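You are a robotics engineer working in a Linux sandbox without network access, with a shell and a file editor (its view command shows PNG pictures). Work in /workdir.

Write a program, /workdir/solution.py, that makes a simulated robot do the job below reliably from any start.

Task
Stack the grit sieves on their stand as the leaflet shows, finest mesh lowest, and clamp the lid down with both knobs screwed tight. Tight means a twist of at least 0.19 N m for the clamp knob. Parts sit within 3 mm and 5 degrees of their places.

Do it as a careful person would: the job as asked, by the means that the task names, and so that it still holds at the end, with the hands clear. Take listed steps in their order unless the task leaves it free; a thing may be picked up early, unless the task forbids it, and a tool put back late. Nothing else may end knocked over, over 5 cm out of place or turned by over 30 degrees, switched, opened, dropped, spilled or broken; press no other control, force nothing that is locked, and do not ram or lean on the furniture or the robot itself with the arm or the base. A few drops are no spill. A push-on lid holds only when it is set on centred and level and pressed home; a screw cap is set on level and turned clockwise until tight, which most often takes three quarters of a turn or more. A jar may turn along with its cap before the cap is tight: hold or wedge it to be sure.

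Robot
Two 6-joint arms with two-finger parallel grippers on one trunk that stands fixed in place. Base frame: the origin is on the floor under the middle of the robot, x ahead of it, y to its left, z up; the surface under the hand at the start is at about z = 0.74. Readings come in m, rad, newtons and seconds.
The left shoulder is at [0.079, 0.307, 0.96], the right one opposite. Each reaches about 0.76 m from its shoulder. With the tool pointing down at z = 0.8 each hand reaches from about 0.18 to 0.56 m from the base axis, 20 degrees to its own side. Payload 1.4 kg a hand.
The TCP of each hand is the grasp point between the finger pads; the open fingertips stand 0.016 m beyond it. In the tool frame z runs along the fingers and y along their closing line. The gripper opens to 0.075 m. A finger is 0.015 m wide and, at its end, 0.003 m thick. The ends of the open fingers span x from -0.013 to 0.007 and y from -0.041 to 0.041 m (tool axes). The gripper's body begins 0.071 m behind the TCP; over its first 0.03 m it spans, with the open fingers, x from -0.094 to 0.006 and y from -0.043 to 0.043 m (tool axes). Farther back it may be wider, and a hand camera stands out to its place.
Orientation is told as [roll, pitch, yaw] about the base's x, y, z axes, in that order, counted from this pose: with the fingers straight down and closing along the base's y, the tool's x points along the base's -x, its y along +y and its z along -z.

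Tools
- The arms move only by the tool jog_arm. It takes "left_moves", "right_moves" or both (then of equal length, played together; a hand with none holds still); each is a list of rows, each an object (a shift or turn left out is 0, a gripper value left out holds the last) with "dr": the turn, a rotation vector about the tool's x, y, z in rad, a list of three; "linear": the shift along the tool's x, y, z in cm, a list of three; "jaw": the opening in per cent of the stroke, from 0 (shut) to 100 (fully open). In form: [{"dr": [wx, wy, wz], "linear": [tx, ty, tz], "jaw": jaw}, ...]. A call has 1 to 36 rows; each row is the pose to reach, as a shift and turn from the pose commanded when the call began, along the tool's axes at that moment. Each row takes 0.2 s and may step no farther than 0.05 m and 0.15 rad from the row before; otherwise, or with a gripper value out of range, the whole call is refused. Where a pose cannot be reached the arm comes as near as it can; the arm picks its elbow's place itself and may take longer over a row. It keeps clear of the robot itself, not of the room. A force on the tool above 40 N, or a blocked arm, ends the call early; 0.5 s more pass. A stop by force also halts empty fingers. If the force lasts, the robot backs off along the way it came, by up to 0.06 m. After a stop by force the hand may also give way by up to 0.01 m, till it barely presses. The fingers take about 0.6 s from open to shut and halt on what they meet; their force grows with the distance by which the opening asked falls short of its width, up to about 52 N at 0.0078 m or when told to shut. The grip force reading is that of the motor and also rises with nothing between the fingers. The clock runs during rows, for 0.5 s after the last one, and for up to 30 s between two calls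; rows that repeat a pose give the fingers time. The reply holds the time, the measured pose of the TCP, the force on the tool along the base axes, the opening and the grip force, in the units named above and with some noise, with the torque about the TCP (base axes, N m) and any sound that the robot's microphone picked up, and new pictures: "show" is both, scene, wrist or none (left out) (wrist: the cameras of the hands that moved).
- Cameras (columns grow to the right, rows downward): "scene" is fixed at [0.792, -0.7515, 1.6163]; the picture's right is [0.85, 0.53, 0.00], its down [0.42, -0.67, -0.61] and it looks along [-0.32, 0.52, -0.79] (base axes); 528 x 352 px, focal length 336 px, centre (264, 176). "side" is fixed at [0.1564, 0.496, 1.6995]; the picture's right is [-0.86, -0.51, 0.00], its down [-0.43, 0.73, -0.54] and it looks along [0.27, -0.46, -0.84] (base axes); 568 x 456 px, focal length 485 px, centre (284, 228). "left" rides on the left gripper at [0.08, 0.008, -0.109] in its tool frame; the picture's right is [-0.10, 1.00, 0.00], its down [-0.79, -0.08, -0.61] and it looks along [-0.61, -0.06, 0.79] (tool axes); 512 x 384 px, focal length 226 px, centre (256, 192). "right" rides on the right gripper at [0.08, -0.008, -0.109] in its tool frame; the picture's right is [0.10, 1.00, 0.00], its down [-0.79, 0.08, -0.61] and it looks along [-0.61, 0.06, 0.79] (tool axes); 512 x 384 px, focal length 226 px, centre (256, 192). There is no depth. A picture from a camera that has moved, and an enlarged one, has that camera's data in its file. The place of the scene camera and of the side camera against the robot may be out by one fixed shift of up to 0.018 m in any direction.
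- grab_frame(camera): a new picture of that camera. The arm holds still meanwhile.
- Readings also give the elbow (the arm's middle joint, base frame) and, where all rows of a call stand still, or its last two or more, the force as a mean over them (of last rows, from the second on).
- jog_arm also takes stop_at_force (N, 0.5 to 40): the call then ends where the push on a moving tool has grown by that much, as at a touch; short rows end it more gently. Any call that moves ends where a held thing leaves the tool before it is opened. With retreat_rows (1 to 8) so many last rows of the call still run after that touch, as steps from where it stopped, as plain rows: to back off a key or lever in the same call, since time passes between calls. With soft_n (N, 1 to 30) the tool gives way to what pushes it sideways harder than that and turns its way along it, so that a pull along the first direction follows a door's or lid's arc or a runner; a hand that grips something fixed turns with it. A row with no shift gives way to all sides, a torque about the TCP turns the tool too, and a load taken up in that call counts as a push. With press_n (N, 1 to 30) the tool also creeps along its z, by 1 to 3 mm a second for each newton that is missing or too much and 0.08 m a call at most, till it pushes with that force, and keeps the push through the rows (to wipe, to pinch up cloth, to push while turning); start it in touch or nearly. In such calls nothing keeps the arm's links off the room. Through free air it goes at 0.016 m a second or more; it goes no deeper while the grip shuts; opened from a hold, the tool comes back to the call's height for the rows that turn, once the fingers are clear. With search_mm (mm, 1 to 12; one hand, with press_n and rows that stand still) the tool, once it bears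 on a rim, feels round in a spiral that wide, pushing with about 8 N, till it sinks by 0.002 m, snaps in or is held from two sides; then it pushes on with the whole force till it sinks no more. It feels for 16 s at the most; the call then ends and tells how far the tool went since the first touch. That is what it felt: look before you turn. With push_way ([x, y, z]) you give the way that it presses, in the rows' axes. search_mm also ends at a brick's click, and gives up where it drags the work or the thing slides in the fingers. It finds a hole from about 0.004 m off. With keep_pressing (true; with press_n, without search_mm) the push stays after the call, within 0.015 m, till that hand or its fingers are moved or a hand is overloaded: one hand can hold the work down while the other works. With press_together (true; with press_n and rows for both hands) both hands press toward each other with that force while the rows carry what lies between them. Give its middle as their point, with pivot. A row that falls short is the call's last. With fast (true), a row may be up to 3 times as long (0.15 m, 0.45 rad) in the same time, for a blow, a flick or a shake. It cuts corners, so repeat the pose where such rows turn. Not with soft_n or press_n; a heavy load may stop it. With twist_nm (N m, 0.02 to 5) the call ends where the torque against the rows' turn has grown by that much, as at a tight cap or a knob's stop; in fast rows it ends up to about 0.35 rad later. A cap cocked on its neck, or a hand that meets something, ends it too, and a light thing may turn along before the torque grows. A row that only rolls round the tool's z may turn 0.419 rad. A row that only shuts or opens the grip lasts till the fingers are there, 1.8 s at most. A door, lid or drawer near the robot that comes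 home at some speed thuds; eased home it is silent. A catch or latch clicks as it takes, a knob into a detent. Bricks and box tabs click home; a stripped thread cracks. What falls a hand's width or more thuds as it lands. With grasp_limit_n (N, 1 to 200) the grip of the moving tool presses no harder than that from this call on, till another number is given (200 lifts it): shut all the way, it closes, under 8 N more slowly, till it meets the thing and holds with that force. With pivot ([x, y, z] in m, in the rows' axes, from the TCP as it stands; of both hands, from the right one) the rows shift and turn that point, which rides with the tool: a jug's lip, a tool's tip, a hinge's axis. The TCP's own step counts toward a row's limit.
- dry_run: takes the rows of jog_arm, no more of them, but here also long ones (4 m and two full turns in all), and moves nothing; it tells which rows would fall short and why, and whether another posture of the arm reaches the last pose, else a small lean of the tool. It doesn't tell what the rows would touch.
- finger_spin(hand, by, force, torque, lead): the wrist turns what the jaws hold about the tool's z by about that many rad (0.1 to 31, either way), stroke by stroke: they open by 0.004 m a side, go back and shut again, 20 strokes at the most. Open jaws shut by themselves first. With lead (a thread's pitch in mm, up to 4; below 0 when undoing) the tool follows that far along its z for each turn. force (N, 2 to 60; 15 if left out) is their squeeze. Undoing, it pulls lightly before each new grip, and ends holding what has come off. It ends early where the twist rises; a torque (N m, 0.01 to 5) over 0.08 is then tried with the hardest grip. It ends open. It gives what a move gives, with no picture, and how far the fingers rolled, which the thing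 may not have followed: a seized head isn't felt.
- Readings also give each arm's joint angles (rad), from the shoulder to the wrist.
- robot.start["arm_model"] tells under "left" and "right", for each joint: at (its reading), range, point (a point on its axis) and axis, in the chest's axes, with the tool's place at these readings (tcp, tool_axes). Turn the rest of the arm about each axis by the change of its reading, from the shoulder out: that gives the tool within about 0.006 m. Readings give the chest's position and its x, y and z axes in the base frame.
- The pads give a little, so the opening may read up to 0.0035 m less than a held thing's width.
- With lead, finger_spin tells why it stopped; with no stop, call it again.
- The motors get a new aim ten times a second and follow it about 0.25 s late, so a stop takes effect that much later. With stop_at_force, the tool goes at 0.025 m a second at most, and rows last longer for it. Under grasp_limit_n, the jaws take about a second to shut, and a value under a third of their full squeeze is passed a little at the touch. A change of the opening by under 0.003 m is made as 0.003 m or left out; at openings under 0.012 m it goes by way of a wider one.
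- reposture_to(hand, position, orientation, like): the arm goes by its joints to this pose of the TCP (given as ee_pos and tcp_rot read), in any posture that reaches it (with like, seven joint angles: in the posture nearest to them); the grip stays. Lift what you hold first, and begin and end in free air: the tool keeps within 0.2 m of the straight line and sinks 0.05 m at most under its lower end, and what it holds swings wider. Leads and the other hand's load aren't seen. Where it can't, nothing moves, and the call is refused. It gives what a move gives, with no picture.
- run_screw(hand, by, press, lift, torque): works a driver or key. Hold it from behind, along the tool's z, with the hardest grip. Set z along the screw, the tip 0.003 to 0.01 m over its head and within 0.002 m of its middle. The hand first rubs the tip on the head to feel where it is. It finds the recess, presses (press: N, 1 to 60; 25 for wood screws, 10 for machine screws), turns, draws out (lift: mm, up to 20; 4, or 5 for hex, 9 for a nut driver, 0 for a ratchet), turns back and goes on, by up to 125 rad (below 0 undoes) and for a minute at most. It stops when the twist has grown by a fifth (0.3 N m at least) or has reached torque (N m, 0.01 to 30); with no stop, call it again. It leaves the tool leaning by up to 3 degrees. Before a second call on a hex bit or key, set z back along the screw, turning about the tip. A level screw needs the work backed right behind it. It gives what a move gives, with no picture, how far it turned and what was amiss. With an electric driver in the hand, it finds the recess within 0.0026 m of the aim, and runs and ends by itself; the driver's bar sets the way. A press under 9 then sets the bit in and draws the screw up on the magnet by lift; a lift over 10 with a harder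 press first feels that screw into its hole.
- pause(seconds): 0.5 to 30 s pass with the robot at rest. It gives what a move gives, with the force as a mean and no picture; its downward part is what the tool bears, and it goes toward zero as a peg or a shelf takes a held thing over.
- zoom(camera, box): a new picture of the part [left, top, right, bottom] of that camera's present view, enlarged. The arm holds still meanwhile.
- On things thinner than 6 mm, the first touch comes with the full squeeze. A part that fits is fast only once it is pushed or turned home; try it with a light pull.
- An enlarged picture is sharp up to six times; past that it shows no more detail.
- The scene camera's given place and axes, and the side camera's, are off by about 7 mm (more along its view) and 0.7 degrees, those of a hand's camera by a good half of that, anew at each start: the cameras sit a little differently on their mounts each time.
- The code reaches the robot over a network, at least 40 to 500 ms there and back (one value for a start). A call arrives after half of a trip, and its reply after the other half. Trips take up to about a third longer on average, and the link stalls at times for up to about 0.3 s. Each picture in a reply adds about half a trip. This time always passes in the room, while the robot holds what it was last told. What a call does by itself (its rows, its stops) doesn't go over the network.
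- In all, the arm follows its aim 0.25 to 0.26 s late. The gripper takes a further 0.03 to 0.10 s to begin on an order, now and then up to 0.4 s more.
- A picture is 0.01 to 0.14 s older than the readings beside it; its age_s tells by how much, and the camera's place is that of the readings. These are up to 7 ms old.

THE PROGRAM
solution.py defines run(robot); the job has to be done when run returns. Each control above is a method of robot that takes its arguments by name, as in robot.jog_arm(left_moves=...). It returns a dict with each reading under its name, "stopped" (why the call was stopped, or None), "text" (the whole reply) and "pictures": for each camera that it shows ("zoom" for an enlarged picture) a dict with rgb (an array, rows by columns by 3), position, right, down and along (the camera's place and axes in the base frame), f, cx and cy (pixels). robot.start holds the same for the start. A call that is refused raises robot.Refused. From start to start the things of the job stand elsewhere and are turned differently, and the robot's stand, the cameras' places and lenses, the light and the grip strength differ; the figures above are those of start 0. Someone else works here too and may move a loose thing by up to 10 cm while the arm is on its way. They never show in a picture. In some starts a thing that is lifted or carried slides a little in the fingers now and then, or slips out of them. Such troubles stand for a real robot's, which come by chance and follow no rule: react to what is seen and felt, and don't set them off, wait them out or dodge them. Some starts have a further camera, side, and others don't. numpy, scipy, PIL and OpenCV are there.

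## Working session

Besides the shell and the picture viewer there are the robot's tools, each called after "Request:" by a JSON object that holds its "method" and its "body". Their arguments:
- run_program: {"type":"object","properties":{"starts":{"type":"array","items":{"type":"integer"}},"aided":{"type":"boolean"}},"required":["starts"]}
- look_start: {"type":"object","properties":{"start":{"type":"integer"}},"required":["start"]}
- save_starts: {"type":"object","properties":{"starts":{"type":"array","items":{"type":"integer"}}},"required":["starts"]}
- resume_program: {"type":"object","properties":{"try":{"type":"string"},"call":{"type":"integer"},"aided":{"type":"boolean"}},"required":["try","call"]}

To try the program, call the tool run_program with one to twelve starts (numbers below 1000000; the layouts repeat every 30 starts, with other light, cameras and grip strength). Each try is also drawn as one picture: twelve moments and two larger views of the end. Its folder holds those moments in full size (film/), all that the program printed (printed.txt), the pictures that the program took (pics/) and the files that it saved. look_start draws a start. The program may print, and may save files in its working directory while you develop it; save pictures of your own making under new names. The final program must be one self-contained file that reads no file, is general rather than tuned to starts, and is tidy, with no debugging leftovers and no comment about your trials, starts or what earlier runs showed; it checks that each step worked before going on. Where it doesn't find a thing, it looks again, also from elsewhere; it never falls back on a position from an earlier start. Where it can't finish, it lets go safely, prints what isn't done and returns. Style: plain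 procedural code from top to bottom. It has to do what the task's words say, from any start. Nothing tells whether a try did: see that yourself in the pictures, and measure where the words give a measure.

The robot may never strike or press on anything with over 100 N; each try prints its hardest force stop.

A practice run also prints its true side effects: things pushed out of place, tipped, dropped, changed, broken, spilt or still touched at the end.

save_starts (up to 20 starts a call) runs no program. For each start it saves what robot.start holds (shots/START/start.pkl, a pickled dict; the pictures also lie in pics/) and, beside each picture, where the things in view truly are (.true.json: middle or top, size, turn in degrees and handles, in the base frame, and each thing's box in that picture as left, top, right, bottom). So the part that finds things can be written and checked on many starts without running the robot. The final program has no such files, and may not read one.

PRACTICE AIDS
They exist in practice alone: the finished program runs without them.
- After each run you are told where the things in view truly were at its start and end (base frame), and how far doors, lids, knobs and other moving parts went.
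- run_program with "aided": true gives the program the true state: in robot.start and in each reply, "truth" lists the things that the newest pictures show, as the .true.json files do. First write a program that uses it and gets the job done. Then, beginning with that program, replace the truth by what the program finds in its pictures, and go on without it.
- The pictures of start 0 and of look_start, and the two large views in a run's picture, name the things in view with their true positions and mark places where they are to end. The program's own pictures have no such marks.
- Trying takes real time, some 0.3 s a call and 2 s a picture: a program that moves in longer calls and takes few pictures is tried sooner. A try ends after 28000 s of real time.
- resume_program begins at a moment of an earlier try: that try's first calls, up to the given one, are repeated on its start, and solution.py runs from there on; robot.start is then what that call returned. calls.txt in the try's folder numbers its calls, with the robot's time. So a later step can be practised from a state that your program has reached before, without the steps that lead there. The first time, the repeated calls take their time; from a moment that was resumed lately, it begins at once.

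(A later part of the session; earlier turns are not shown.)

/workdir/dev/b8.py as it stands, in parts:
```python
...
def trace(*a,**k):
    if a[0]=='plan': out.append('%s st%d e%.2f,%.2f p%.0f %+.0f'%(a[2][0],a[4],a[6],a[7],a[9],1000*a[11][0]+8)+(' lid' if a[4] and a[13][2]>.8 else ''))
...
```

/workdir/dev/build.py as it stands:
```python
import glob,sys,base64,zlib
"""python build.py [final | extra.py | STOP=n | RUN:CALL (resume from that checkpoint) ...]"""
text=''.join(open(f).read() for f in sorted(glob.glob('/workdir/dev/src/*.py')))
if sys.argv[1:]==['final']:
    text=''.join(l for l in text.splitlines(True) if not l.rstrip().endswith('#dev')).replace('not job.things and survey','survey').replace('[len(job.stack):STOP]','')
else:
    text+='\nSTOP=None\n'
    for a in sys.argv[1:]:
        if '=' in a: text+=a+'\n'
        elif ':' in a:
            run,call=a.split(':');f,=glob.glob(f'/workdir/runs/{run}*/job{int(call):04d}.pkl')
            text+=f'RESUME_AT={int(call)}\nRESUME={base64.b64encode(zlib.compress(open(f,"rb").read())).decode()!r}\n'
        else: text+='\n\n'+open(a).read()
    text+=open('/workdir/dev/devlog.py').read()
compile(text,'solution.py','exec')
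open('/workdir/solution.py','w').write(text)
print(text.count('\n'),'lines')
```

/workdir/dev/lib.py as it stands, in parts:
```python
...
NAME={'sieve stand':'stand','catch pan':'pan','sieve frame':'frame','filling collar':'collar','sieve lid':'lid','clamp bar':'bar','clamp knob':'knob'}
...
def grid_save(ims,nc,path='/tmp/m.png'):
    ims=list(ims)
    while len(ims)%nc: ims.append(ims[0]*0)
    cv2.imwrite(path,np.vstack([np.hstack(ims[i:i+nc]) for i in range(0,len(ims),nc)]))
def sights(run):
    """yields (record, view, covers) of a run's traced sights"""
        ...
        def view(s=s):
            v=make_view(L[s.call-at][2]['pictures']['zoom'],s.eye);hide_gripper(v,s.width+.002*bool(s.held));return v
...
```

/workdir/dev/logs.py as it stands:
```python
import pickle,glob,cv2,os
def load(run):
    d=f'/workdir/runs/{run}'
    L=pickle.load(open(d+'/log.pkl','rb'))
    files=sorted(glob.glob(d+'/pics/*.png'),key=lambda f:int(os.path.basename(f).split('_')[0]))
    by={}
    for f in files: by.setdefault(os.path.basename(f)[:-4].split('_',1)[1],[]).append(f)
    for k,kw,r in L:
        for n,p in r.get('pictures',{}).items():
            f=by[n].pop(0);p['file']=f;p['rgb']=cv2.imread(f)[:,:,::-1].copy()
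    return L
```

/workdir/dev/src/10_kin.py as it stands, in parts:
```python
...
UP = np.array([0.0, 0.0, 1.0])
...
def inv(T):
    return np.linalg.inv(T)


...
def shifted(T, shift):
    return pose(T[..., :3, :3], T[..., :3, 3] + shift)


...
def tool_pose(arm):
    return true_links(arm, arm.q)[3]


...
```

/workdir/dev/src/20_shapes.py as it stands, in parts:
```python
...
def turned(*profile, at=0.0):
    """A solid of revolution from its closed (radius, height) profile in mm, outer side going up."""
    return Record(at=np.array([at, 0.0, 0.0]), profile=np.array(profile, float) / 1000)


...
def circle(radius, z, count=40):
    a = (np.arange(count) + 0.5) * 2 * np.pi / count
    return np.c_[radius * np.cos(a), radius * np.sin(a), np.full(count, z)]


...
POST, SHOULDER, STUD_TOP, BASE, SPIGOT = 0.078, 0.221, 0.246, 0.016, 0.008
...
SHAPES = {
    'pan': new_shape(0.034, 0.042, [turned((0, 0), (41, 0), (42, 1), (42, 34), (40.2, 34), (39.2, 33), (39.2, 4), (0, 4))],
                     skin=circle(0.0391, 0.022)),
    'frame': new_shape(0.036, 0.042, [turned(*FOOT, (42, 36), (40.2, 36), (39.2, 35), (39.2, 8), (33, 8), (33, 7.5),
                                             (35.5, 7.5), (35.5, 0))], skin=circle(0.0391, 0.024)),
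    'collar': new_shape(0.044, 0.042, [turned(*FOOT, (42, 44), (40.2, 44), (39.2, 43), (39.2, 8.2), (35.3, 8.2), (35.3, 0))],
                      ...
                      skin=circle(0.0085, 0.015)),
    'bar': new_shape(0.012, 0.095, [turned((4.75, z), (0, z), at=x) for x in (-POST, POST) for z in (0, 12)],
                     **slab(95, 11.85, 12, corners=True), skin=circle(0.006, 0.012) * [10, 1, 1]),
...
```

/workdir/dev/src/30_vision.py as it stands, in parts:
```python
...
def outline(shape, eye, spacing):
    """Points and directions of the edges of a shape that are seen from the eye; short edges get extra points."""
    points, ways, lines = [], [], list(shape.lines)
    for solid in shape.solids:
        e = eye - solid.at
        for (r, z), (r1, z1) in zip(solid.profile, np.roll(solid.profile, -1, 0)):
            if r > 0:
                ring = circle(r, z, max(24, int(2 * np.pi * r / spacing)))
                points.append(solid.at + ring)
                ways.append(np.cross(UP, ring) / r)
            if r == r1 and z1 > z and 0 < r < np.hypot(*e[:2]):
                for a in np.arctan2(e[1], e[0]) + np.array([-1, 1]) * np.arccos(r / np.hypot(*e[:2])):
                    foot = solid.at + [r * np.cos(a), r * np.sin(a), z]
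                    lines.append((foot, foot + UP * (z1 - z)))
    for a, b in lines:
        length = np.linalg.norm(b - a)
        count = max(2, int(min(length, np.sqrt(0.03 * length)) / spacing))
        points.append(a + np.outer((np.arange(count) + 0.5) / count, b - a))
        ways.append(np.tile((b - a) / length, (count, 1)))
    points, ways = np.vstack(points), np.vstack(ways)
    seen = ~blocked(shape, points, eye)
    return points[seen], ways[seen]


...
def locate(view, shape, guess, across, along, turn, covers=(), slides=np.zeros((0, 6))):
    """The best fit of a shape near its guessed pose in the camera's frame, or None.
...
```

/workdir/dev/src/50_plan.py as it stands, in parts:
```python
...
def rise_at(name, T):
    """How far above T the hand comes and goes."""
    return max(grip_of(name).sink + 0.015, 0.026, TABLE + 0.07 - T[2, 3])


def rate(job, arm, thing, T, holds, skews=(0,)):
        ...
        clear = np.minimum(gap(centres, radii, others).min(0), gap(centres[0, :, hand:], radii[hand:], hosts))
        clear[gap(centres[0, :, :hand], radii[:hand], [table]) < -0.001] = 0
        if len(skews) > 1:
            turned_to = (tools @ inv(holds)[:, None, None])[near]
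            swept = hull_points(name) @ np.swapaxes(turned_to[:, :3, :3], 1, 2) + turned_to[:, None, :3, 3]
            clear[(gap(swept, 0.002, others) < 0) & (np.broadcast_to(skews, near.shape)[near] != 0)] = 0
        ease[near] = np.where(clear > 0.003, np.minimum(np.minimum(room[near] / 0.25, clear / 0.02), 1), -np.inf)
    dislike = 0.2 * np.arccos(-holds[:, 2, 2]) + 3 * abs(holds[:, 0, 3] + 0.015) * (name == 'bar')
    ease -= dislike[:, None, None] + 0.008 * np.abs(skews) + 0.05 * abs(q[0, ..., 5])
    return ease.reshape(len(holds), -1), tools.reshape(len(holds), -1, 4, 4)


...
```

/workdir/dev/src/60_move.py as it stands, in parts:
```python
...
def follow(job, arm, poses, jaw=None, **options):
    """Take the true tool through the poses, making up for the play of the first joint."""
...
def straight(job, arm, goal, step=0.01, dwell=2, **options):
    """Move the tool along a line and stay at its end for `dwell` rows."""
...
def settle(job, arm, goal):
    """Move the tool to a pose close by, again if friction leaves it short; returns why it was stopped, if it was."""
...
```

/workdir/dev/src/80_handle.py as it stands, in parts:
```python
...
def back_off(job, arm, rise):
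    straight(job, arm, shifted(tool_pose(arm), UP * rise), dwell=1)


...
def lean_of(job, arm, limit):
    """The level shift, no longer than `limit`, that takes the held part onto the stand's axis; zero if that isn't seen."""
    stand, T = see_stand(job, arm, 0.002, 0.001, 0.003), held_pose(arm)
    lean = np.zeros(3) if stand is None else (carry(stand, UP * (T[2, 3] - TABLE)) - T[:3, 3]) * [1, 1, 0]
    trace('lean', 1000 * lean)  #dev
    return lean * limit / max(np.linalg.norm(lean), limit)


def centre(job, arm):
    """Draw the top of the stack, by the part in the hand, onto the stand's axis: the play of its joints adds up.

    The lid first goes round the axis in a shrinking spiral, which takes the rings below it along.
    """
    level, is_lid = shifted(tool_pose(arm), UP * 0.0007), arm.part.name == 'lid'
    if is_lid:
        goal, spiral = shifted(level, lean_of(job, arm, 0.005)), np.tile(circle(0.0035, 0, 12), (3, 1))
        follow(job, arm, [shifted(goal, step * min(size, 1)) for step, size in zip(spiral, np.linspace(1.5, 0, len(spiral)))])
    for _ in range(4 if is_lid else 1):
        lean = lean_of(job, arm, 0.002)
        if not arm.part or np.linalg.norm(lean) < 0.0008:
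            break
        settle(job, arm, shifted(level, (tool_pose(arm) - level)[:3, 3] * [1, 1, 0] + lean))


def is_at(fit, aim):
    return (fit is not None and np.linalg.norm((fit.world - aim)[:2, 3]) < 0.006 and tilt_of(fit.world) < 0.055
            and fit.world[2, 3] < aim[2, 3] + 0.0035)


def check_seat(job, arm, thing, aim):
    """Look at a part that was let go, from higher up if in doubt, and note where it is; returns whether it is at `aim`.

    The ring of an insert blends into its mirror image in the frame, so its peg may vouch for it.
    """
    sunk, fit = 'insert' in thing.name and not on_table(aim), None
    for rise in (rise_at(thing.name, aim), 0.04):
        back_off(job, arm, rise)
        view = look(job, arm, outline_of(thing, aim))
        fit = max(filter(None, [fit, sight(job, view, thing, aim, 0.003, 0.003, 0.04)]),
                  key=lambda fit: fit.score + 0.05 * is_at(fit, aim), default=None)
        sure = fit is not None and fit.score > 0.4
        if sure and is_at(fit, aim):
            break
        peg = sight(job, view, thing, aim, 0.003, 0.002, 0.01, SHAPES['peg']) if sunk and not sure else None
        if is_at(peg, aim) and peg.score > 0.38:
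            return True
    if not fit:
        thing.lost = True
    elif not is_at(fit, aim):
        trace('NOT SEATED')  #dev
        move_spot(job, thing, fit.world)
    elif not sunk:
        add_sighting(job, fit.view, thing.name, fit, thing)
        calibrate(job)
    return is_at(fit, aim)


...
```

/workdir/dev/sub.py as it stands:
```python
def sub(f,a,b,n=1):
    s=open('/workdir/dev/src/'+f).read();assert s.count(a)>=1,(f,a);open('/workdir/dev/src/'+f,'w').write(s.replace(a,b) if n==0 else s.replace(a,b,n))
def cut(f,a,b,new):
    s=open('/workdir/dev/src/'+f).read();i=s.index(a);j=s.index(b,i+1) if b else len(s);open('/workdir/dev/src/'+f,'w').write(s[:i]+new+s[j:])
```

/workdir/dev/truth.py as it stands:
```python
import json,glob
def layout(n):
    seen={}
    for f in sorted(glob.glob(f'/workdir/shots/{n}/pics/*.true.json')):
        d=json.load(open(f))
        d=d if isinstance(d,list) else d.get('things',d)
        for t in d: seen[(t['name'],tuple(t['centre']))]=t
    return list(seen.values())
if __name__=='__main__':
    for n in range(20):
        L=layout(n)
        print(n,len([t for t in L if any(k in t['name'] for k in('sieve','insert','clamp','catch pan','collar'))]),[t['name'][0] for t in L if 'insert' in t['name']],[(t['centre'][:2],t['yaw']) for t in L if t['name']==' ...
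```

View /tmp/m.png

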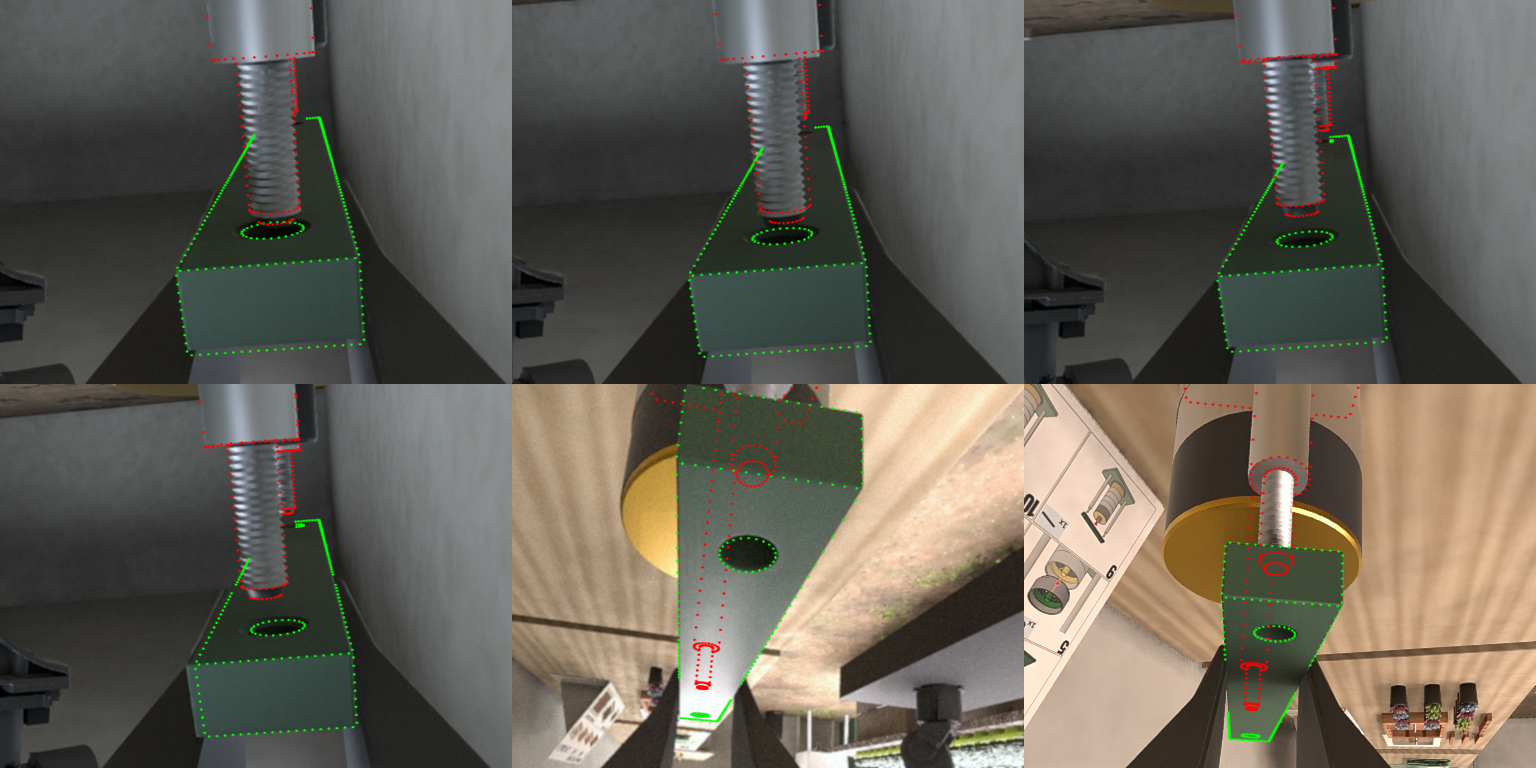

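```bash
cd /workdir/dev; export OMP_NUM_THREADS=1; cat > b9.py <<'E'
from lib import *
run=sys.argv[1];seen=set()
for s in sights(run):
    if s.held=='bar' and s.name=='bar' and s.call not in seen and s.call>=int(sys.argv[2]) and s.call<=int(sys.argv[3]):
        seen.add(s.call);v=s.view();G=inv(s.camera)@s.T;ax=G[:3,0]*np.sign(G[2,0]);o=[]
        for d in(-8,-4,0,4,8):
            f=locate(v,SHAPES['bar'],shifted(G,ax*d/1000),.002,.002,.03,s.cov)
            o.append('%+.1f:%.2f'%(1000*(f.T-G)[:3,3]@ax,f.score))
        print(s.call,*o)
E
python b9.py 033_start152 360 450; python b9.py 033_start150 440 480;  python b9.py 033_start144 340 390
```

```text
362 -4.4:0.62 -2.7:0.61 -2.9:0.64 -2.6:0.61 +0.1:0.53
368 -2.5:0.40 -2.4:0.40 -2.2:0.41 +2.0:0.42 +2.2:0.42
372 -4.5:0.56 -4.5:0.56 -4.4:0.56 +0.3:0.51 +0.9:0.53
374 -4.6:0.44 -0.2:0.49 -0.1:0.49 +0.5:0.52 +0.6:0.53
377 -4.5:0.55 +0.1:0.50 +0.1:0.50 +5.0:0.50 +0.9:0.58
384 -5.6:0.51 -5.5:0.51 -0.5:0.49 -0.4:0.49 -0.3:0.49
387 -4.8:0.58 -4.7:0.59 -4.7:0.58 +0.3:0.55 +0.5:0.54
391 -4.9:0.58 -4.9:0.58 -0.3:0.52 -0.2:0.52 +0.3:0.54
395 -4.7:0.51 -0.3:0.48 -0.2:0.48 -0.1:0.48 -0.1:0.47
397 -4.2:0.50 +0.3:0.53 +0.4:0.54 +0.5:0.54 +0.5:0.54
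399 -0.7:0.28 -1.3:0.54 -0.7:0.57 +4.8:0.41 +5.6:0.42
406 -6.2:0.46 -6.1:0.46 -3.5:0.38 -1.0:0.44 -0.7:0.43
410 -4.8:0.57 -4.8:0.57 -4.8:0.57 -0.1:0.50 -0.0:0.49
414 -2.0:0.49 +0.0:0.57 +0.1:0.57 +0.1:0.57 +5.1:0.54
417 -0.7:0.56 -0.6:0.56 -0.6:0.56 -0.6:0.56 +4.6:0.55
420 -4.9:0.59 -4.9:0.58 -4.9:0.59 +1.4:0.53 +0.3:0.56
423 +0.2:0.53 +0.2:0.53 +0.3:0.53 +0.3:0.53 +5.6:0.49
428 -4.7:0.61 -3.4:0.56 -3.5:0.60 -2.3:0.53 +4.1:0.50
435 -0.5:0.50 -0.5:0.50 -0.4:0.50 -0.3:0.50 +4.8:0.48
438 -4.6:0.57 -4.5:0.57 +0.5:0.58 +0.5:0.58 +0.6:0.57
442 -5.0:0.50 -5.0:0.50 +0.1:0.52 +0.2:0.52 +0.3:0.52
444 -5.0:0.55 -0.1:0.55 -0.0:0.55 +0.1:0.55 +0.1:0.55
447 -4.8:0.57 +0.1:0.56 +0.5:0.63 +0.5:0.63 +0.6:0.62
449 -5.4:0.42 +0.4:0.64 -0.3:0.50 -0.1:0.50 +1.2:0.54
455 -6.0:0.41 +2.6:0.60 +2.6:0.60 +2.6:0.60 +2.6:0.59
464 -8.3:0.41 -8.3:0.41 +0.3:0.40 +0.4:0.40 +0.4:0.40
470 -8.9:0.37 -0.2:0.43 -0.2:0.43 -0.2:0.43 +0.7:0.43
474 -8.7:0.40 -0.2:0.47 -0.2:0.47 -0.2:0.47 +0.7:0.44
478 -8.5:0.40 -0.1:0.46 +0.1:0.47 +0.2:0.47 +0.3:0.44
361 -5.0:0.52 +0.9:0.62 +0.9:0.62 +0.9:0.62 +0.9:0.62
367 -5.4:0.58 -0.1:0.64 -0.1:0.64 -0.1:0.64 +4.7:0.43
371 -3.7:0.56 +0.0:0.62 +0.0:0.62 +0.0:0.62 +3.6:0.45
375 -6.3:0.58 -0.0:0.62 +0.0:0.62 +0.0:0.62 +4.2:0.45
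379 -3.6:0.58 -0.0:0.63 -0.0:0.63 -0.0:0.62 +4.6:0.43
381 -8.7:0.58 +0.0:0.61 +0.0:0.61 +0.0:0.61 +1.0:0.50
383 -7.7:0.51 -0.1:0.56 -0.1:0.56 -0.1:0.56 +4.0:0.45
```

```bash
cd /workdir/dev; export OMP_NUM_THREADS=1; cat > /tmp/v.py <<'E'
import sys;sys.path.insert(0,'/workdir/dev')
from lib import *
ims=[]
for run,call in(('033_start152',444),('033_start152',449),('033_start150',470),('033_start144',379),('033_start148',532),('033_start149',360)):
    s=[s for s in sights(run) if s.call==call][0];v=s.view();im=v.rgb[:,:,::-1]
    im=np.clip((im/np.percentile(im,85))**.7*230,0,255).astype(np.uint8);ims.append(im)
grid_save(ims,3)
E
python /tmp/v.py
```

```text
(no output)
```

View /tmp/m.png

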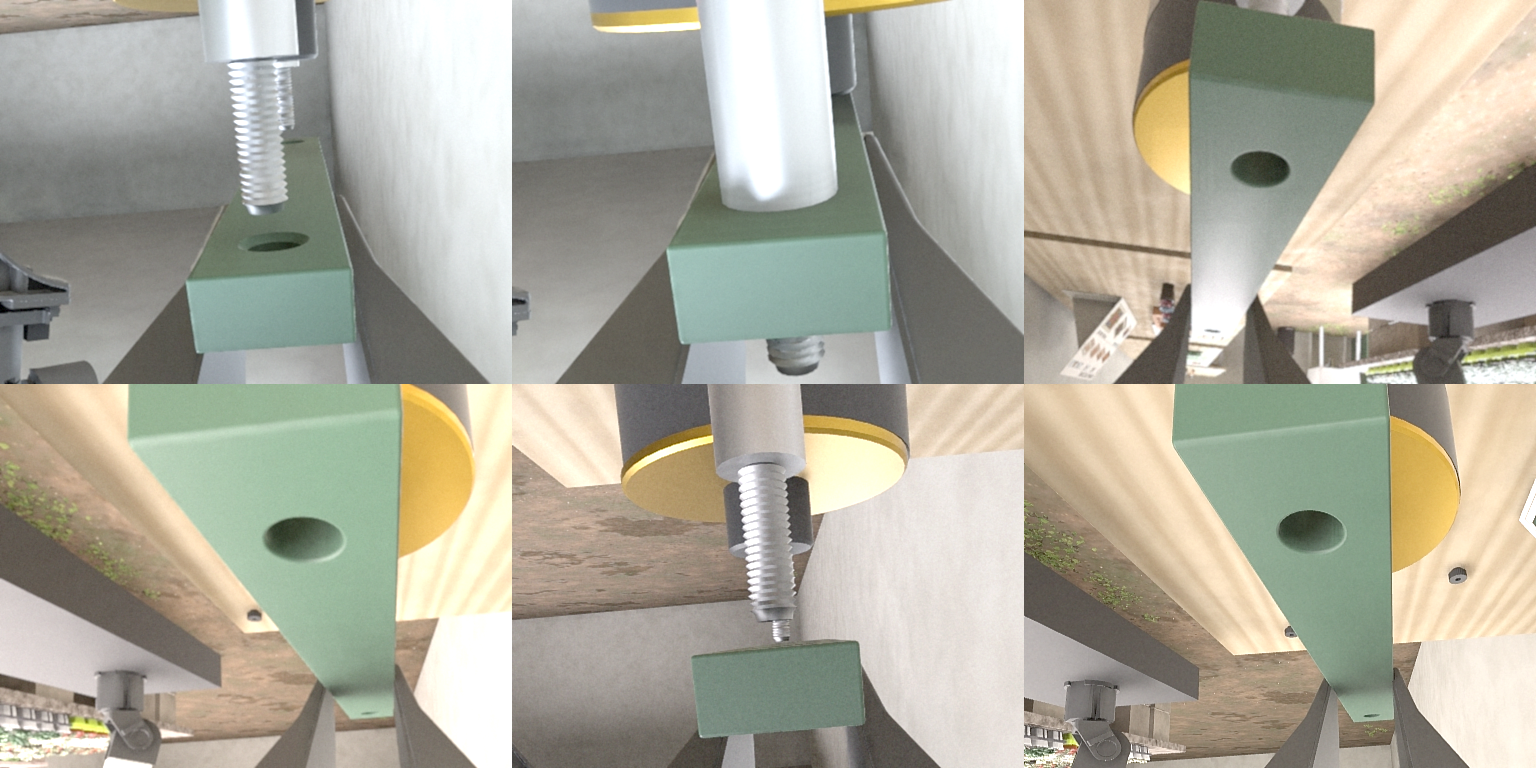

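```bash
cd /workdir/dev; export OMP_NUM_THREADS=1; python - <<'E'
from sub import *
sub('20_shapes.py',"[turned((4.75, z), (0, z), at=x) for x in (-POST, POST) for z in (0, 12)]","[turned((r, z), (0, z), at=x) for x in (-POST, POST) for r, z in ((6, 0), (4.8, 12))]")
E
python b9.py 033_start152 360 450 | head -12; python b7.py 033_start152 033_start150 033_start147 033_start144 033_start141
cp src/30_vision.py /tmp/30.py
python - <<'E'
from sub import *
sub('30_vision.py','''        count = max(2, int(min(length, np.sqrt(0.03 * length)) / spacing))
''','''        span = np.linalg.norm((a - eye) / np.linalg.norm(a - eye) - (b - eye) / np.linalg.norm(b - eye))
        count = max(2, int(min(span * np.linalg.norm(eye - shape.middle), np.sqrt(0.03 * length) * 1.5) / spacing))
''')
E
echo THIN; python b9.py 033_start152 360 450 | head -12; python b7.py 033_start152 033_start150 033_start147 033_start144 033_start141; cp /tmp/30.py src/30_vision.py
```

```text
362 -2.9:0.65 -2.6:0.64 -2.8:0.66 -2.5:0.64 +6.8:0.48
368 -2.5:0.43 -2.5:0.42 +0.5:0.40 +0.9:0.41 +1.6:0.39
372 -4.5:0.49 -2.7:0.52 -2.6:0.52 +1.0:0.49 +0.9:0.49
374 -4.6:0.49 -2.8:0.51 -0.7:0.47 -0.9:0.46 -0.3:0.46
377 -4.4:0.50 -4.4:0.48 +0.2:0.48 +0.9:0.55 +1.0:0.54
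384 -5.6:0.49 -3.6:0.49 -1.5:0.48 -1.4:0.47 +8.8:0.40
387 -4.8:0.54 -2.9:0.53 -4.7:0.54 -0.3:0.51 +8.7:0.43
391 -4.9:0.54 -4.9:0.54 -3.1:0.52 -0.4:0.51 +0.5:0.49
395 -4.6:0.47 -1.0:0.43 -0.4:0.47 -0.3:0.48 -0.2:0.48
397 -4.2:0.49 -4.2:0.49 +0.4:0.52 +0.4:0.52 +0.5:0.53
399 -0.6:0.26 -0.8:0.55 -1.3:0.52 +3.4:0.40 +3.6:0.40
406 -6.2:0.44 -6.1:0.44 -3.7:0.39 +2.9:0.34 +8.6:0.36
152 l p70.0 -0.049 374 sc 0.51 was 0.48 err [ 0.2 -0.1  0.5] 0.3
152 l p70.0 -0.049 395 sc 0.49 was 0.47 err [-1.1 -0.5  0.6] 0.2
152 l p70.0 -0.049 423 sc 0.48 was 0.48 err [ 0.9 -0.3  0.5] -0.3
152 l p70.0 -0.049 444 sc 0.49 was 0.55 err [ 0.9  0.4 -0.1] 0.2
150 r p40.0 0.012 470 sc 0.43 was 0.45 err [ 1.8 -0.9 -0.4] 0.0
147 r p40.0 -0.048 348 sc 0.67 was 0.67 err [ 0.  -1.8  1. ] -0.1
144 l p45.0 0.012 379 sc 0.61 was 0.64 err [-0.4 -0.3  0.6] 0.2
141 l p15.0 -0.005 410 sc 0.72 was 0.76 err [-0.6  0.8  0. ] -0.2
THIN
362 -2.6:0.61 -2.6:0.60 -2.5:0.60 -2.5:0.60 +0.3:0.52
368 -2.5:0.49 -2.4:0.49 +1.6:0.45 +1.7:0.45 +1.8:0.45
372 -4.5:0.51 -4.4:0.51 -0.8:0.52 -0.8:0.52 +0.8:0.52
374 -4.6:0.51 -4.6:0.51 -1.0:0.50 -1.1:0.50 -0.4:0.50
377 -4.4:0.51 -0.2:0.53 -0.1:0.52 +0.9:0.56 +1.0:0.56
384 -5.6:0.52 -5.5:0.52 -1.6:0.52 -1.3:0.52 -0.2:0.50
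387 -4.8:0.51 -4.7:0.51 -0.3:0.52 -0.3:0.52 -0.2:0.52
391 -4.9:0.53 -4.9:0.53 -1.4:0.53 -0.3:0.55 -0.3:0.54
395 -4.6:0.50 -0.9:0.52 -0.9:0.52 -0.9:0.52 -0.2:0.53
397 -4.3:0.51 +0.3:0.55 +0.3:0.56 +0.4:0.56 +0.4:0.56
399 -0.5:0.34 -0.7:0.57 -1.5:0.55 +0.9:0.59 +3.7:0.43
406 -6.2:0.46 -6.2:0.46 -3.3:0.33 -0.9:0.44 +8.0:0.34
152 l p70.0 -0.049 374 sc 0.50 was 0.48 err [ 2.  -0.6 -1.6] 0.2
152 l p70.0 -0.049 395 sc 0.52 was 0.47 err [ 2.4 -1.  -1.4] 0.1
152 l p70.0 -0.049 423 sc 0.50 was 0.48 err [ 2.8 -0.9 -1.9] -0.4
152 l p70.0 -0.049 444 sc 0.53 was 0.55 err [ 2.7 -0.8 -2.1] -0.0
150 r p40.0 0.012 470 sc 0.44 was 0.45 err [ 1.8 -0.8 -0.4] 0.0
147 r p40.0 -0.048 348 sc 0.67 was 0.67 err [ 0.  -1.8  1. ] -0.0
144 l p45.0 0.012 379 sc 0.59 was 0.64 err [-0.5 -0.4  0.6] 0.2
141 l p15.0 -0.005 410 sc 0.72 was 0.76 err [-0.6  0.7  0.1] -0.2
```

```bash
cd /workdir/dev; export OMP_NUM_THREADS=1; python - <<'E'
from sub import *
sub('50_plan.py','''    ease -= dislike[:, None, None] + 0.008 * np.abs(skews) + 0.05 * abs(q[0, ..., 5])
''','''    askew = np.outer(np.where(holds[:, 0, 3] < -0.08, 0.06, 0.008), np.abs(skews))
    ease -= (dislike[:, None] + askew)[:, None] + 0.05 * abs(q[0, ..., 5])
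''')
sub('80_handle.py','''    for rise in (rise_at(thing.name, aim), 0.04):
        back_off(job, arm, rise)
''','''    level, clear = tool_pose(arm), rise_at(thing.name, aim)
    for rise in (0.002, clear) if thing.name == 'bar' else (clear, clear + 0.04):
        straight(job, arm, shifted(level, UP * rise), dwell=1)
''')
sub('80_handle.py','''            return True
    if not fit:
        thing.lost = True
''','''            return True
    if rise < clear:
        back_off(job, arm, clear - rise)
    if not fit:
        thing.lost = True
''')
E
cat d1.py; python d1.py 033 | cut -c1-200
```

```text
from lib import *
"""stack offsets from the stand (truth) at each plan"""
for d in sorted(glob.glob(f'/workdir/runs/{sys.argv[1]}*')):
    run=d.split('/')[-1]
    if not os.path.exists(d+'/log.pkl'): continue
    L=pickle.load(open(d+'/log.pkl','rb'));at=pickle.load(open(d+'/sights.pkl','rb'))[0]
    plans={int(l.split()[0])-at:l.split()[2][:3] for l in open(d+'/trace.txt') if l.split()[1:2]==['plan']};plans[len(L)-1]='end'
    st=None;now={};line=run[9:];prev=None
    for c,(n,kw,r) in enumerate(L):
        for t in r.get('truth') or []:
            if 'stand' in t['name']: st=np.array(t['centre'][:2])
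        for t in r.get('truth') or []:
            if NAME.get(t['name']) in('pan','frame','collar','lid') and st is not None and np.linalg.norm(st-t['centre'][:2])<.008:
                for z in (.756,.782,.81,.838,.866,.894,.93):
                    if abs(t['foot_top_z'][0]-z)<.0015: now[z]=np.array(t['centre'][:2])
        if c in plans and now:
            o=np.round(1000*(now[max(now)]-st)).astype(int);line+=f' {o[0]},{o[1]} {plans[c]}'
    print(line,'|',*['%d,%d'%tuple(np.round(1000*(now[z]-st))) for z in sorted(now)])
140 -1,0 fra -1,0 red -1,0 fra 1,0 yel 1,0 fra 1,0 fra 0,0 gre 0,0 fra 0,0 fra 0,0 blu -1,1 col 1,1 lid 1,1 bar 1,1 kno 1,1 kno 1,1 tig 1,1 tig 1,1 end | 1,0 1,1 1,0 1,0 1,0 0,0 1,1
141 1,0 fra 0,-1 red 0,-1 fra 3,1 yel 3,1 yel 3,1 fra 1,0 gre 1,0 fra 0,-1 blu 0,-1 col 0,0 lid 0,0 lid 1,0 bar 1,0 kno 1,0 kno 1,0 tig 1,0 tig 1,0 end | 1,0 2,0 2,0 1,0 1,-1 0,-1 1,0
142 0,0 fra 0,0 fra -2,0 red -2,0 fra 0,0 yel 1,0 fra 1,1 gre 1,1 fra 1,1 fra 0,-2 blu 0,-2 col 0,0 lid 0,-1 bar 0,-1 kno 0,-1 kno 0,-1 tig 1,-1 tig 1,-2 end | 0,0 1,1 2,0 2,1 2,0 1,-1 1,-2
143 -1,-1 fra 0,1 red -1,1 fra -1,1 yel -1,1 fra 0,0 gre 0,0 fra -1,2 blu -1,2 col 0,0 lid -1,0 bar -1,0 kno 0,0 kno -1,0 tig 0,0 tig 0,0 end | 0,0 1,1 1,0 1,0 1,0 1,0 0,0
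144 0,3 fra 1,1 red 1,1 fra 1,0 yel 1,0 fra 1,0 gre 1,0 fra 1,0 blu 1,1 col 0,0 lid 1,1 bar 1,1 bar 1,1 kno 1,1 kno 1,1 kno 1,1 tig 1,1 tig 1,1 end | 1,0 0,0 1,1 2,0 2,1 1,1 1,1
145 0,0 fra 3,1 red 3,1 fra -1,0 yel -1,0 fra -1,0 fra 2,-2 gre 1,-1 fra 1,0 blu 1,1 col 1,0 lid 1,0 bar 1,-2 end | 1,-1 1,-1 1,-1 1,0 0,0 0,-1 1,-2
146 1,3 fra 0,1 red 0,1 fra 0,0 yel 0,0 fra -1,-1 gre -1,-1 fra -1,1 blu 0,0 col 0,0 lid -1,0 bar -1,0 kno -1,0 kno -1,0 tig 0,0 tig 0,0 end | 0,1 1,1 0,0 0,0 0,0 0,0 0,0
147 0,-2 fra -1,5 red -1,5 fra 0,1 yel 0,1 fra 2,4 gre 2,4 fra 2,2 blu 2,2 col 2,1 lid 0,0 bar 0,0 kno 0,0 kno 0,0 kno 0,0 tig 0,0 tig 0,0 end | 0,0 1,0 1,1 1,1 0,1 0,1 0,0
148 4,4 fra 1,-1 red 1,-1 fra 0,-1 yel 0,-1 fra -1,4 gre -1,4 fra 3,-1 blu 3,-1 col 2,-1 lid -1,0 bar -1,0 bar 0,0 bar 0,0 bar 0,0 kno -1,0 kno -1,0 tig -1,0 tig -1,0 end | 1,0 1,-1 2,-1 1,-1 1,0 0,-1
149 0,3 fra 0,2 red 0,2 fra 0,1 yel 1,2 fra 1,1 gre 1,1 fra -1,1 blu -1,1 col 1,0 lid 0,0 bar 0,0 kno 0,0 kno 0,0 kno -1,0 tig 0,0 tig -1,1 end | 0,0 1,1 1,2 0,1 0,0 0,0 -1,1
150 0,0 fra -2,-3 red -2,-3 fra 0,0 yel 0,0 fra 3,3 gre 3,3 fra 1,0 blu 0,0 col 0,0 lid -1,0 bar -1,0 kno -1,0 kno 0,0 tig 0,0 tig 0,0 end | 0,0 0,0 0,0 1,0 1,0 0,0 0,0
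152 -3,-2 fra -3,-2 red -3,-2 fra 1,-2 yel 1,-2 fra -1,0 gre 0,0 fra -1,1 blu 0,1 col 0,0 lid 0,0 bar 0,0 bar 0,0 kno 0,0 kno 0,0 tig 0,0 tig 0,0 end | 1,0 0,0 0,0 0,1 1,0 0,0 0,0
```

```bash
cd /workdir/dev; export OMP_NUM_THREADS=1; cat > d2.py <<'E'
from lib import *
"""mean true offsets (x) of rings and inserts: at the lid's last miss, first lean, second lean, end"""
Z=(.756,.782,.81,.838,.866,.894,.93);ZI=(.79,.818,.846,.874);acc={}
for d in sorted(sum([glob.glob(f'/workdir/runs/{r}*') for r in sys.argv[1:]],[])):
    if not os.path.exists(d+'/log.pkl'): continue
    L=pickle.load(open(d+'/log.pkl','rb'));at=pickle.load(open(d+'/sights.pkl','rb'))[0]
    on=False;m=None;le=[];bar=None
    for l in open(d+'/trace.txt'):
        w=l.split()
        if w[1:2]==['plan']:
            if on and w[2]!='lid': bar=int(w[0])
            on=w[2]=='lid'
        if on and w[1]=='miss': m=int(w[0]);le=[]
        if on and w[1]=='lean': le.append(int(w[0]))
    if len(le)<2: continue
    marks={m-at:'before',le[0]-at:'down',le[1]-at:'spiral',bar-at:'let go',len(L)-1:'end'};now={};st=None
    for c,(n,kw,r) in enumerate(L):
        for t in r.get('truth') or []:
            if 'stand' in t['name']: st=np.array(t['centre'][:2])
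        for t in r.get('truth') or []:
            nm=NAME.get(t['name'],'')
            if (nm in('pan','frame','collar','lid') or 'insert' in nm) and st is not None and np.linalg.norm(st-t['centre'][:2])<.008:
                for z in (ZI if 'insert' in nm else Z):
                    if abs(t['foot_top_z'][0]-z)<.002: now[z]=1000*(np.array(t['centre'][:2])-st)
        if c in marks: acc.setdefault(marks[c],[]).append([now.get(z,[np.nan]*2) for z in Z+ZI])
np.set_printoptions(precision=1)
for k,a in acc.items():
    a=np.array(a);print('%-7s x'%k,np.nanmean(a,0)[:,0],'y',np.nanmean(a,0)[:7,1]);print('      rms',np.sqrt(np.nanmean((a**2).sum(2),0)))
print('worst',np.nanmax(np.linalg.norm(a,axis=2),1))
E
python d2.py 033
```

```text
before  x [0.4 0.8 0.8 0.8 0.6 0.6 nan 0.8 1.3 0.8 0.5] y [0.1 0.2 0.1 0.3 0.2 0.1 nan]
      rms [0.8 1.2 1.3 1.3 1.3 1.1 nan 1.8 2.  1.6 1.8]
down    x [0.4 0.8 0.8 0.8 0.6 0.5 0.6 0.8 1.3 0.8 0.6] y [0.1 0.2 0.1 0.3 0.2 0.2 0.3]
      rms [0.8 1.2 1.3 1.3 1.3 1.3 1.8 1.8 2.  1.7 1.8]
spiral  x [0.4 0.8 0.9 1.  0.9 0.8 0.8 0.8 1.3 0.8 1.1] y [ 0.1  0.2  0.1  0.3  0.1 -0.2  0. ]
      rms [0.8 1.2 1.4 1.4 1.4 1.4 1.4 1.8 1.9 1.7 2. ]
let go  x [0.4 0.8 0.9 0.9 0.8 0.1 0.  0.8 1.3 0.9 0.8] y [0.1 0.2 0.1 0.3 0.1 0.1 0.1]
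      rms [0.8 1.2 1.4 1.4 1.2 0.8 1.  1.8 1.9 1.7 1.7]
end     x [0.5 0.8 1.  0.9 0.8 0.3 0.3 0.9 1.4 1.1 0.9] y [ 0.   0.3  0.2  0.3  0.1 -0.2 -0.1]
      rms [0.8 1.3 1.5 1.3 1.2 0.9 1.2 1.7 2.  1.7 1.7]
worst [2.8 3.2 3.2 2.2 3.2 3.2 1.4 2.  2.8 2.2 1.4 1.4]/workdir/dev/d2.py:28: RuntimeWarning: Mean of empty slice
  a=np.array(a);print('%-7s x'%k,np.nanmean(a,0)[:,0],'y',np.nanmean(a,0)[:7,1]);print('      rms',np.sqrt(np.nanmean((a**2).sum(2),0)))
```

```bash
cd /workdir/dev; export OMP_NUM_THREADS=1; python - <<'E'
from sub import *
cut('80_handle.py','def centre(job, arm):','def is_at(','''def centre(job, arm):
    """Draw the top of the stack, by the part in the hand, onto the stand's axis: the play of its joints adds up.

    A ring is drawn a little farther back, as the next will push it forward. The lid goes round the axis in a shrinking
    spiral, which takes the rings below it along.
    """
    level = shifted(tool_pose(arm), UP * 0.0007)
    if arm.part.name != 'lid':
        settle(job, arm, shifted(level, lean_of(job, arm, 0.002) + 0.0006 * np.cross(UP, level[:3, 1])))
        return
    spiral = np.tile(circle(0.0035, 0, 12), (3, 1)) * np.minimum(np.linspace(1.5, 0, 36), 1)[:, None]
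    for tries in range(4):
        lean = lean_of(job, arm, 0.003)
        if not arm.part or tries and np.linalg.norm(lean) < 0.0006:
            break
        goal = shifted(level, (tool_pose(arm) - level)[:3, 3] * [1, 1, 0] + lean)
        follow(job, arm, [shifted(goal, step) for step in spiral])


''')
E
python b8.py 2 8 17 25 29| cut -c1-120; cp -r src src_bak9; python build.py; python lint.py
```

```text
2 r st1 e0.37,0.67 p40 -60 lid sk-24 | l st0 e0.59,0.55 p70 -41 sk0 | aside 0
8 r st0 e0.60,0.54 p40 -85 sk0 | aside 54
17 r st0 e0.38,0.35 p45 -85 sk0 | aside 42
25 l st1 e0.74,0.83 p30 -19 lid sk6 | r st0 e0.64,0.61 p65 -41 sk0 | aside 0
29 l st0 e0.50,0.30 p45 +20 sk6 | aside 36
1795 lines
unused top {'sys'}
jog undefined {'refusal'}
run undefined {'error'}
run undefined {'Spy'}
restored undefined {'zlib', 'RESUME', 'base64', 'RESUME_AT'}
longest [(160, 1761), (163, 1747), (174, 1679), (199, 1785), (236, 1762), (249, 973), (256, 1753), (313, 1014)]
["    trace('flat', name, match, level=2)  #dev", "    trace('plan', thing.name, job.arms[way // len(holds)].hand, 'stops', _, 'ease', here[way], ease[place, way], 'pitch', np.degrees(np.arccos(-holds[way % len(holds), 2, 2])), 'off', holds[way % len(holds), :2, 3], 'to', places[place][:3, 3])  #dev", "                trace('drag', end, np.degrees(turn), arm.hand, both[k], gain, 5 * k, 7.5 * ease[k].argmax(), 7.5 * last_ease[k].argmax())  #dev", "            trace('REFUSED', refusal)  #dev", "        trace('jog', arm.hand[0], len(rows), jaw, options or '', 'err', np.round(1000 * (reading_pose(arm, reached) - reading_pose(arm, base))[:3, 3], 1), 'F', reply[arm.hand + '_force'], 'M', reply[arm.hand + '_torque'], 'w', 1000 * reply[arm.hand + '_grip_width'], (reply['stopped'] or '')[:110], level=2)  #dev", "            trace('DROPPED',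 arm.part.name, tool_pose(arm)[:3, 3])  #dev", '    snap(view, thing, T, fit, covers_for(job, view, thing), (across, along, turn), options)  #dev', "    trace('eye', arm.hand, fit and fit.score, fit and 1000 * (inv(fit.T) - arm.lens.T)[:3, 3])  #dev", "                    trace('MOVED', name, thing.T[:2, 3], T[:3, 3], 'score', fit.score)  #dev", "            trace('FALLEN', thing.name, best.score, best.T[:3, 3], np.degrees(tilt_of(best.T)))  #dev", "    trace('width', 1000 * arm.width)  #dev", "    trace('aside', shift)  #dev", "        trace('miss', np.round(1000 * miss, 1), 'tilt', np.degrees(tilt_of(held_pose(arm))), 'yaw', np.degrees(yaw_of(inv(aim) @ held_pose(arm))))  #dev", "        trace('rock', np.round(1000 * (held_pose(arm) - aim)[:3, 3], 1))  #dev", "    trace('down', np.round(1000 * (held_pose(arm) - aim)[:3, 3], 1), 'tilt', np.degrees(tilt_of(held_pose(arm))))  #dev", "    trace('lean', 1000 * lean)  #dev", "        trace('NOT SEATED')  #dev", '        checkpoint(job)  #dev', '    turns = 0.0  #dev', "            trace('twist', twists[-1], 'F', arm.force, 'at', np.degrees(heading_in(swing) - start))  #dev", "                trace('TIGHT', 'turns', turns, 'idle', np.median(idle), twists[-2:], arm.force)  #dev", '        turns += turn  #dev', "        trace('stroke', turns, 'twist', twists[-1], 'F', arm.force, 'off', 1000 * ((tool_pose(arm) @ inv(swing.hold))[:3, 3] - place))  #dev", '        checkpoint(job)  #dev', "        trace('plan', 'tighten', arm.hand, 'stops 0 merit', swing.merit, 'pitch', np.degrees(np.arccos(-swing.hold[2, 2])), 'range', np.degrees(swing.high - swing.low))  #dev", '    job = restored(job)  #dev', '        trace(traceback.format_exc())  #dev', '    checkpoint(job)  #dev', 'import pickle, time, traceback, sys', "_TR = open('trace.txt',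 'w'); _SN = [0]; _T0 = time.time(); _CALLS = [0]; _LAST = {}", 'def trace(*a, level=1):', "    trace('see', thing.name, *(('none',) if not fit else ('sc %.2f sh %.2f' % (fit.score, fit.share), 'd', np.round(1000 * (fit.world - T)[:3, 3], 1), 'tilt %.1f' % np.degrees(tilt_of(fit.world)), 'sd', np.round(sd, 1))), name, level=2)", "            if r.get('truth'): _LAST['truth'] = r['truth']", "                if 'sound' in line or 'heard' in line: trace('SOUND', line)", '    except Exception: print(traceback.format_exc()[-1200:]); trace(traceback.format_exc())', "    finally: trace('real time', time.time() - _T0, 'cpu', time.process_time()); pickle.dump(LOG, open('log.pkl', 'wb')); pickle.dump((globals().get('RESUME_AT', 0), SIGHTS), open('sights.pkl', 'wb'))", "    pickle.dump(job, open('job%04d.pkl' % _CALLS[0], 'wb')); job.robot = robot", '    old = pickle.loads(zlib.decompress(base64.b64decode(RESUME))); old.robot = job.robot; _CALLS[0] = RESUME_AT']
```

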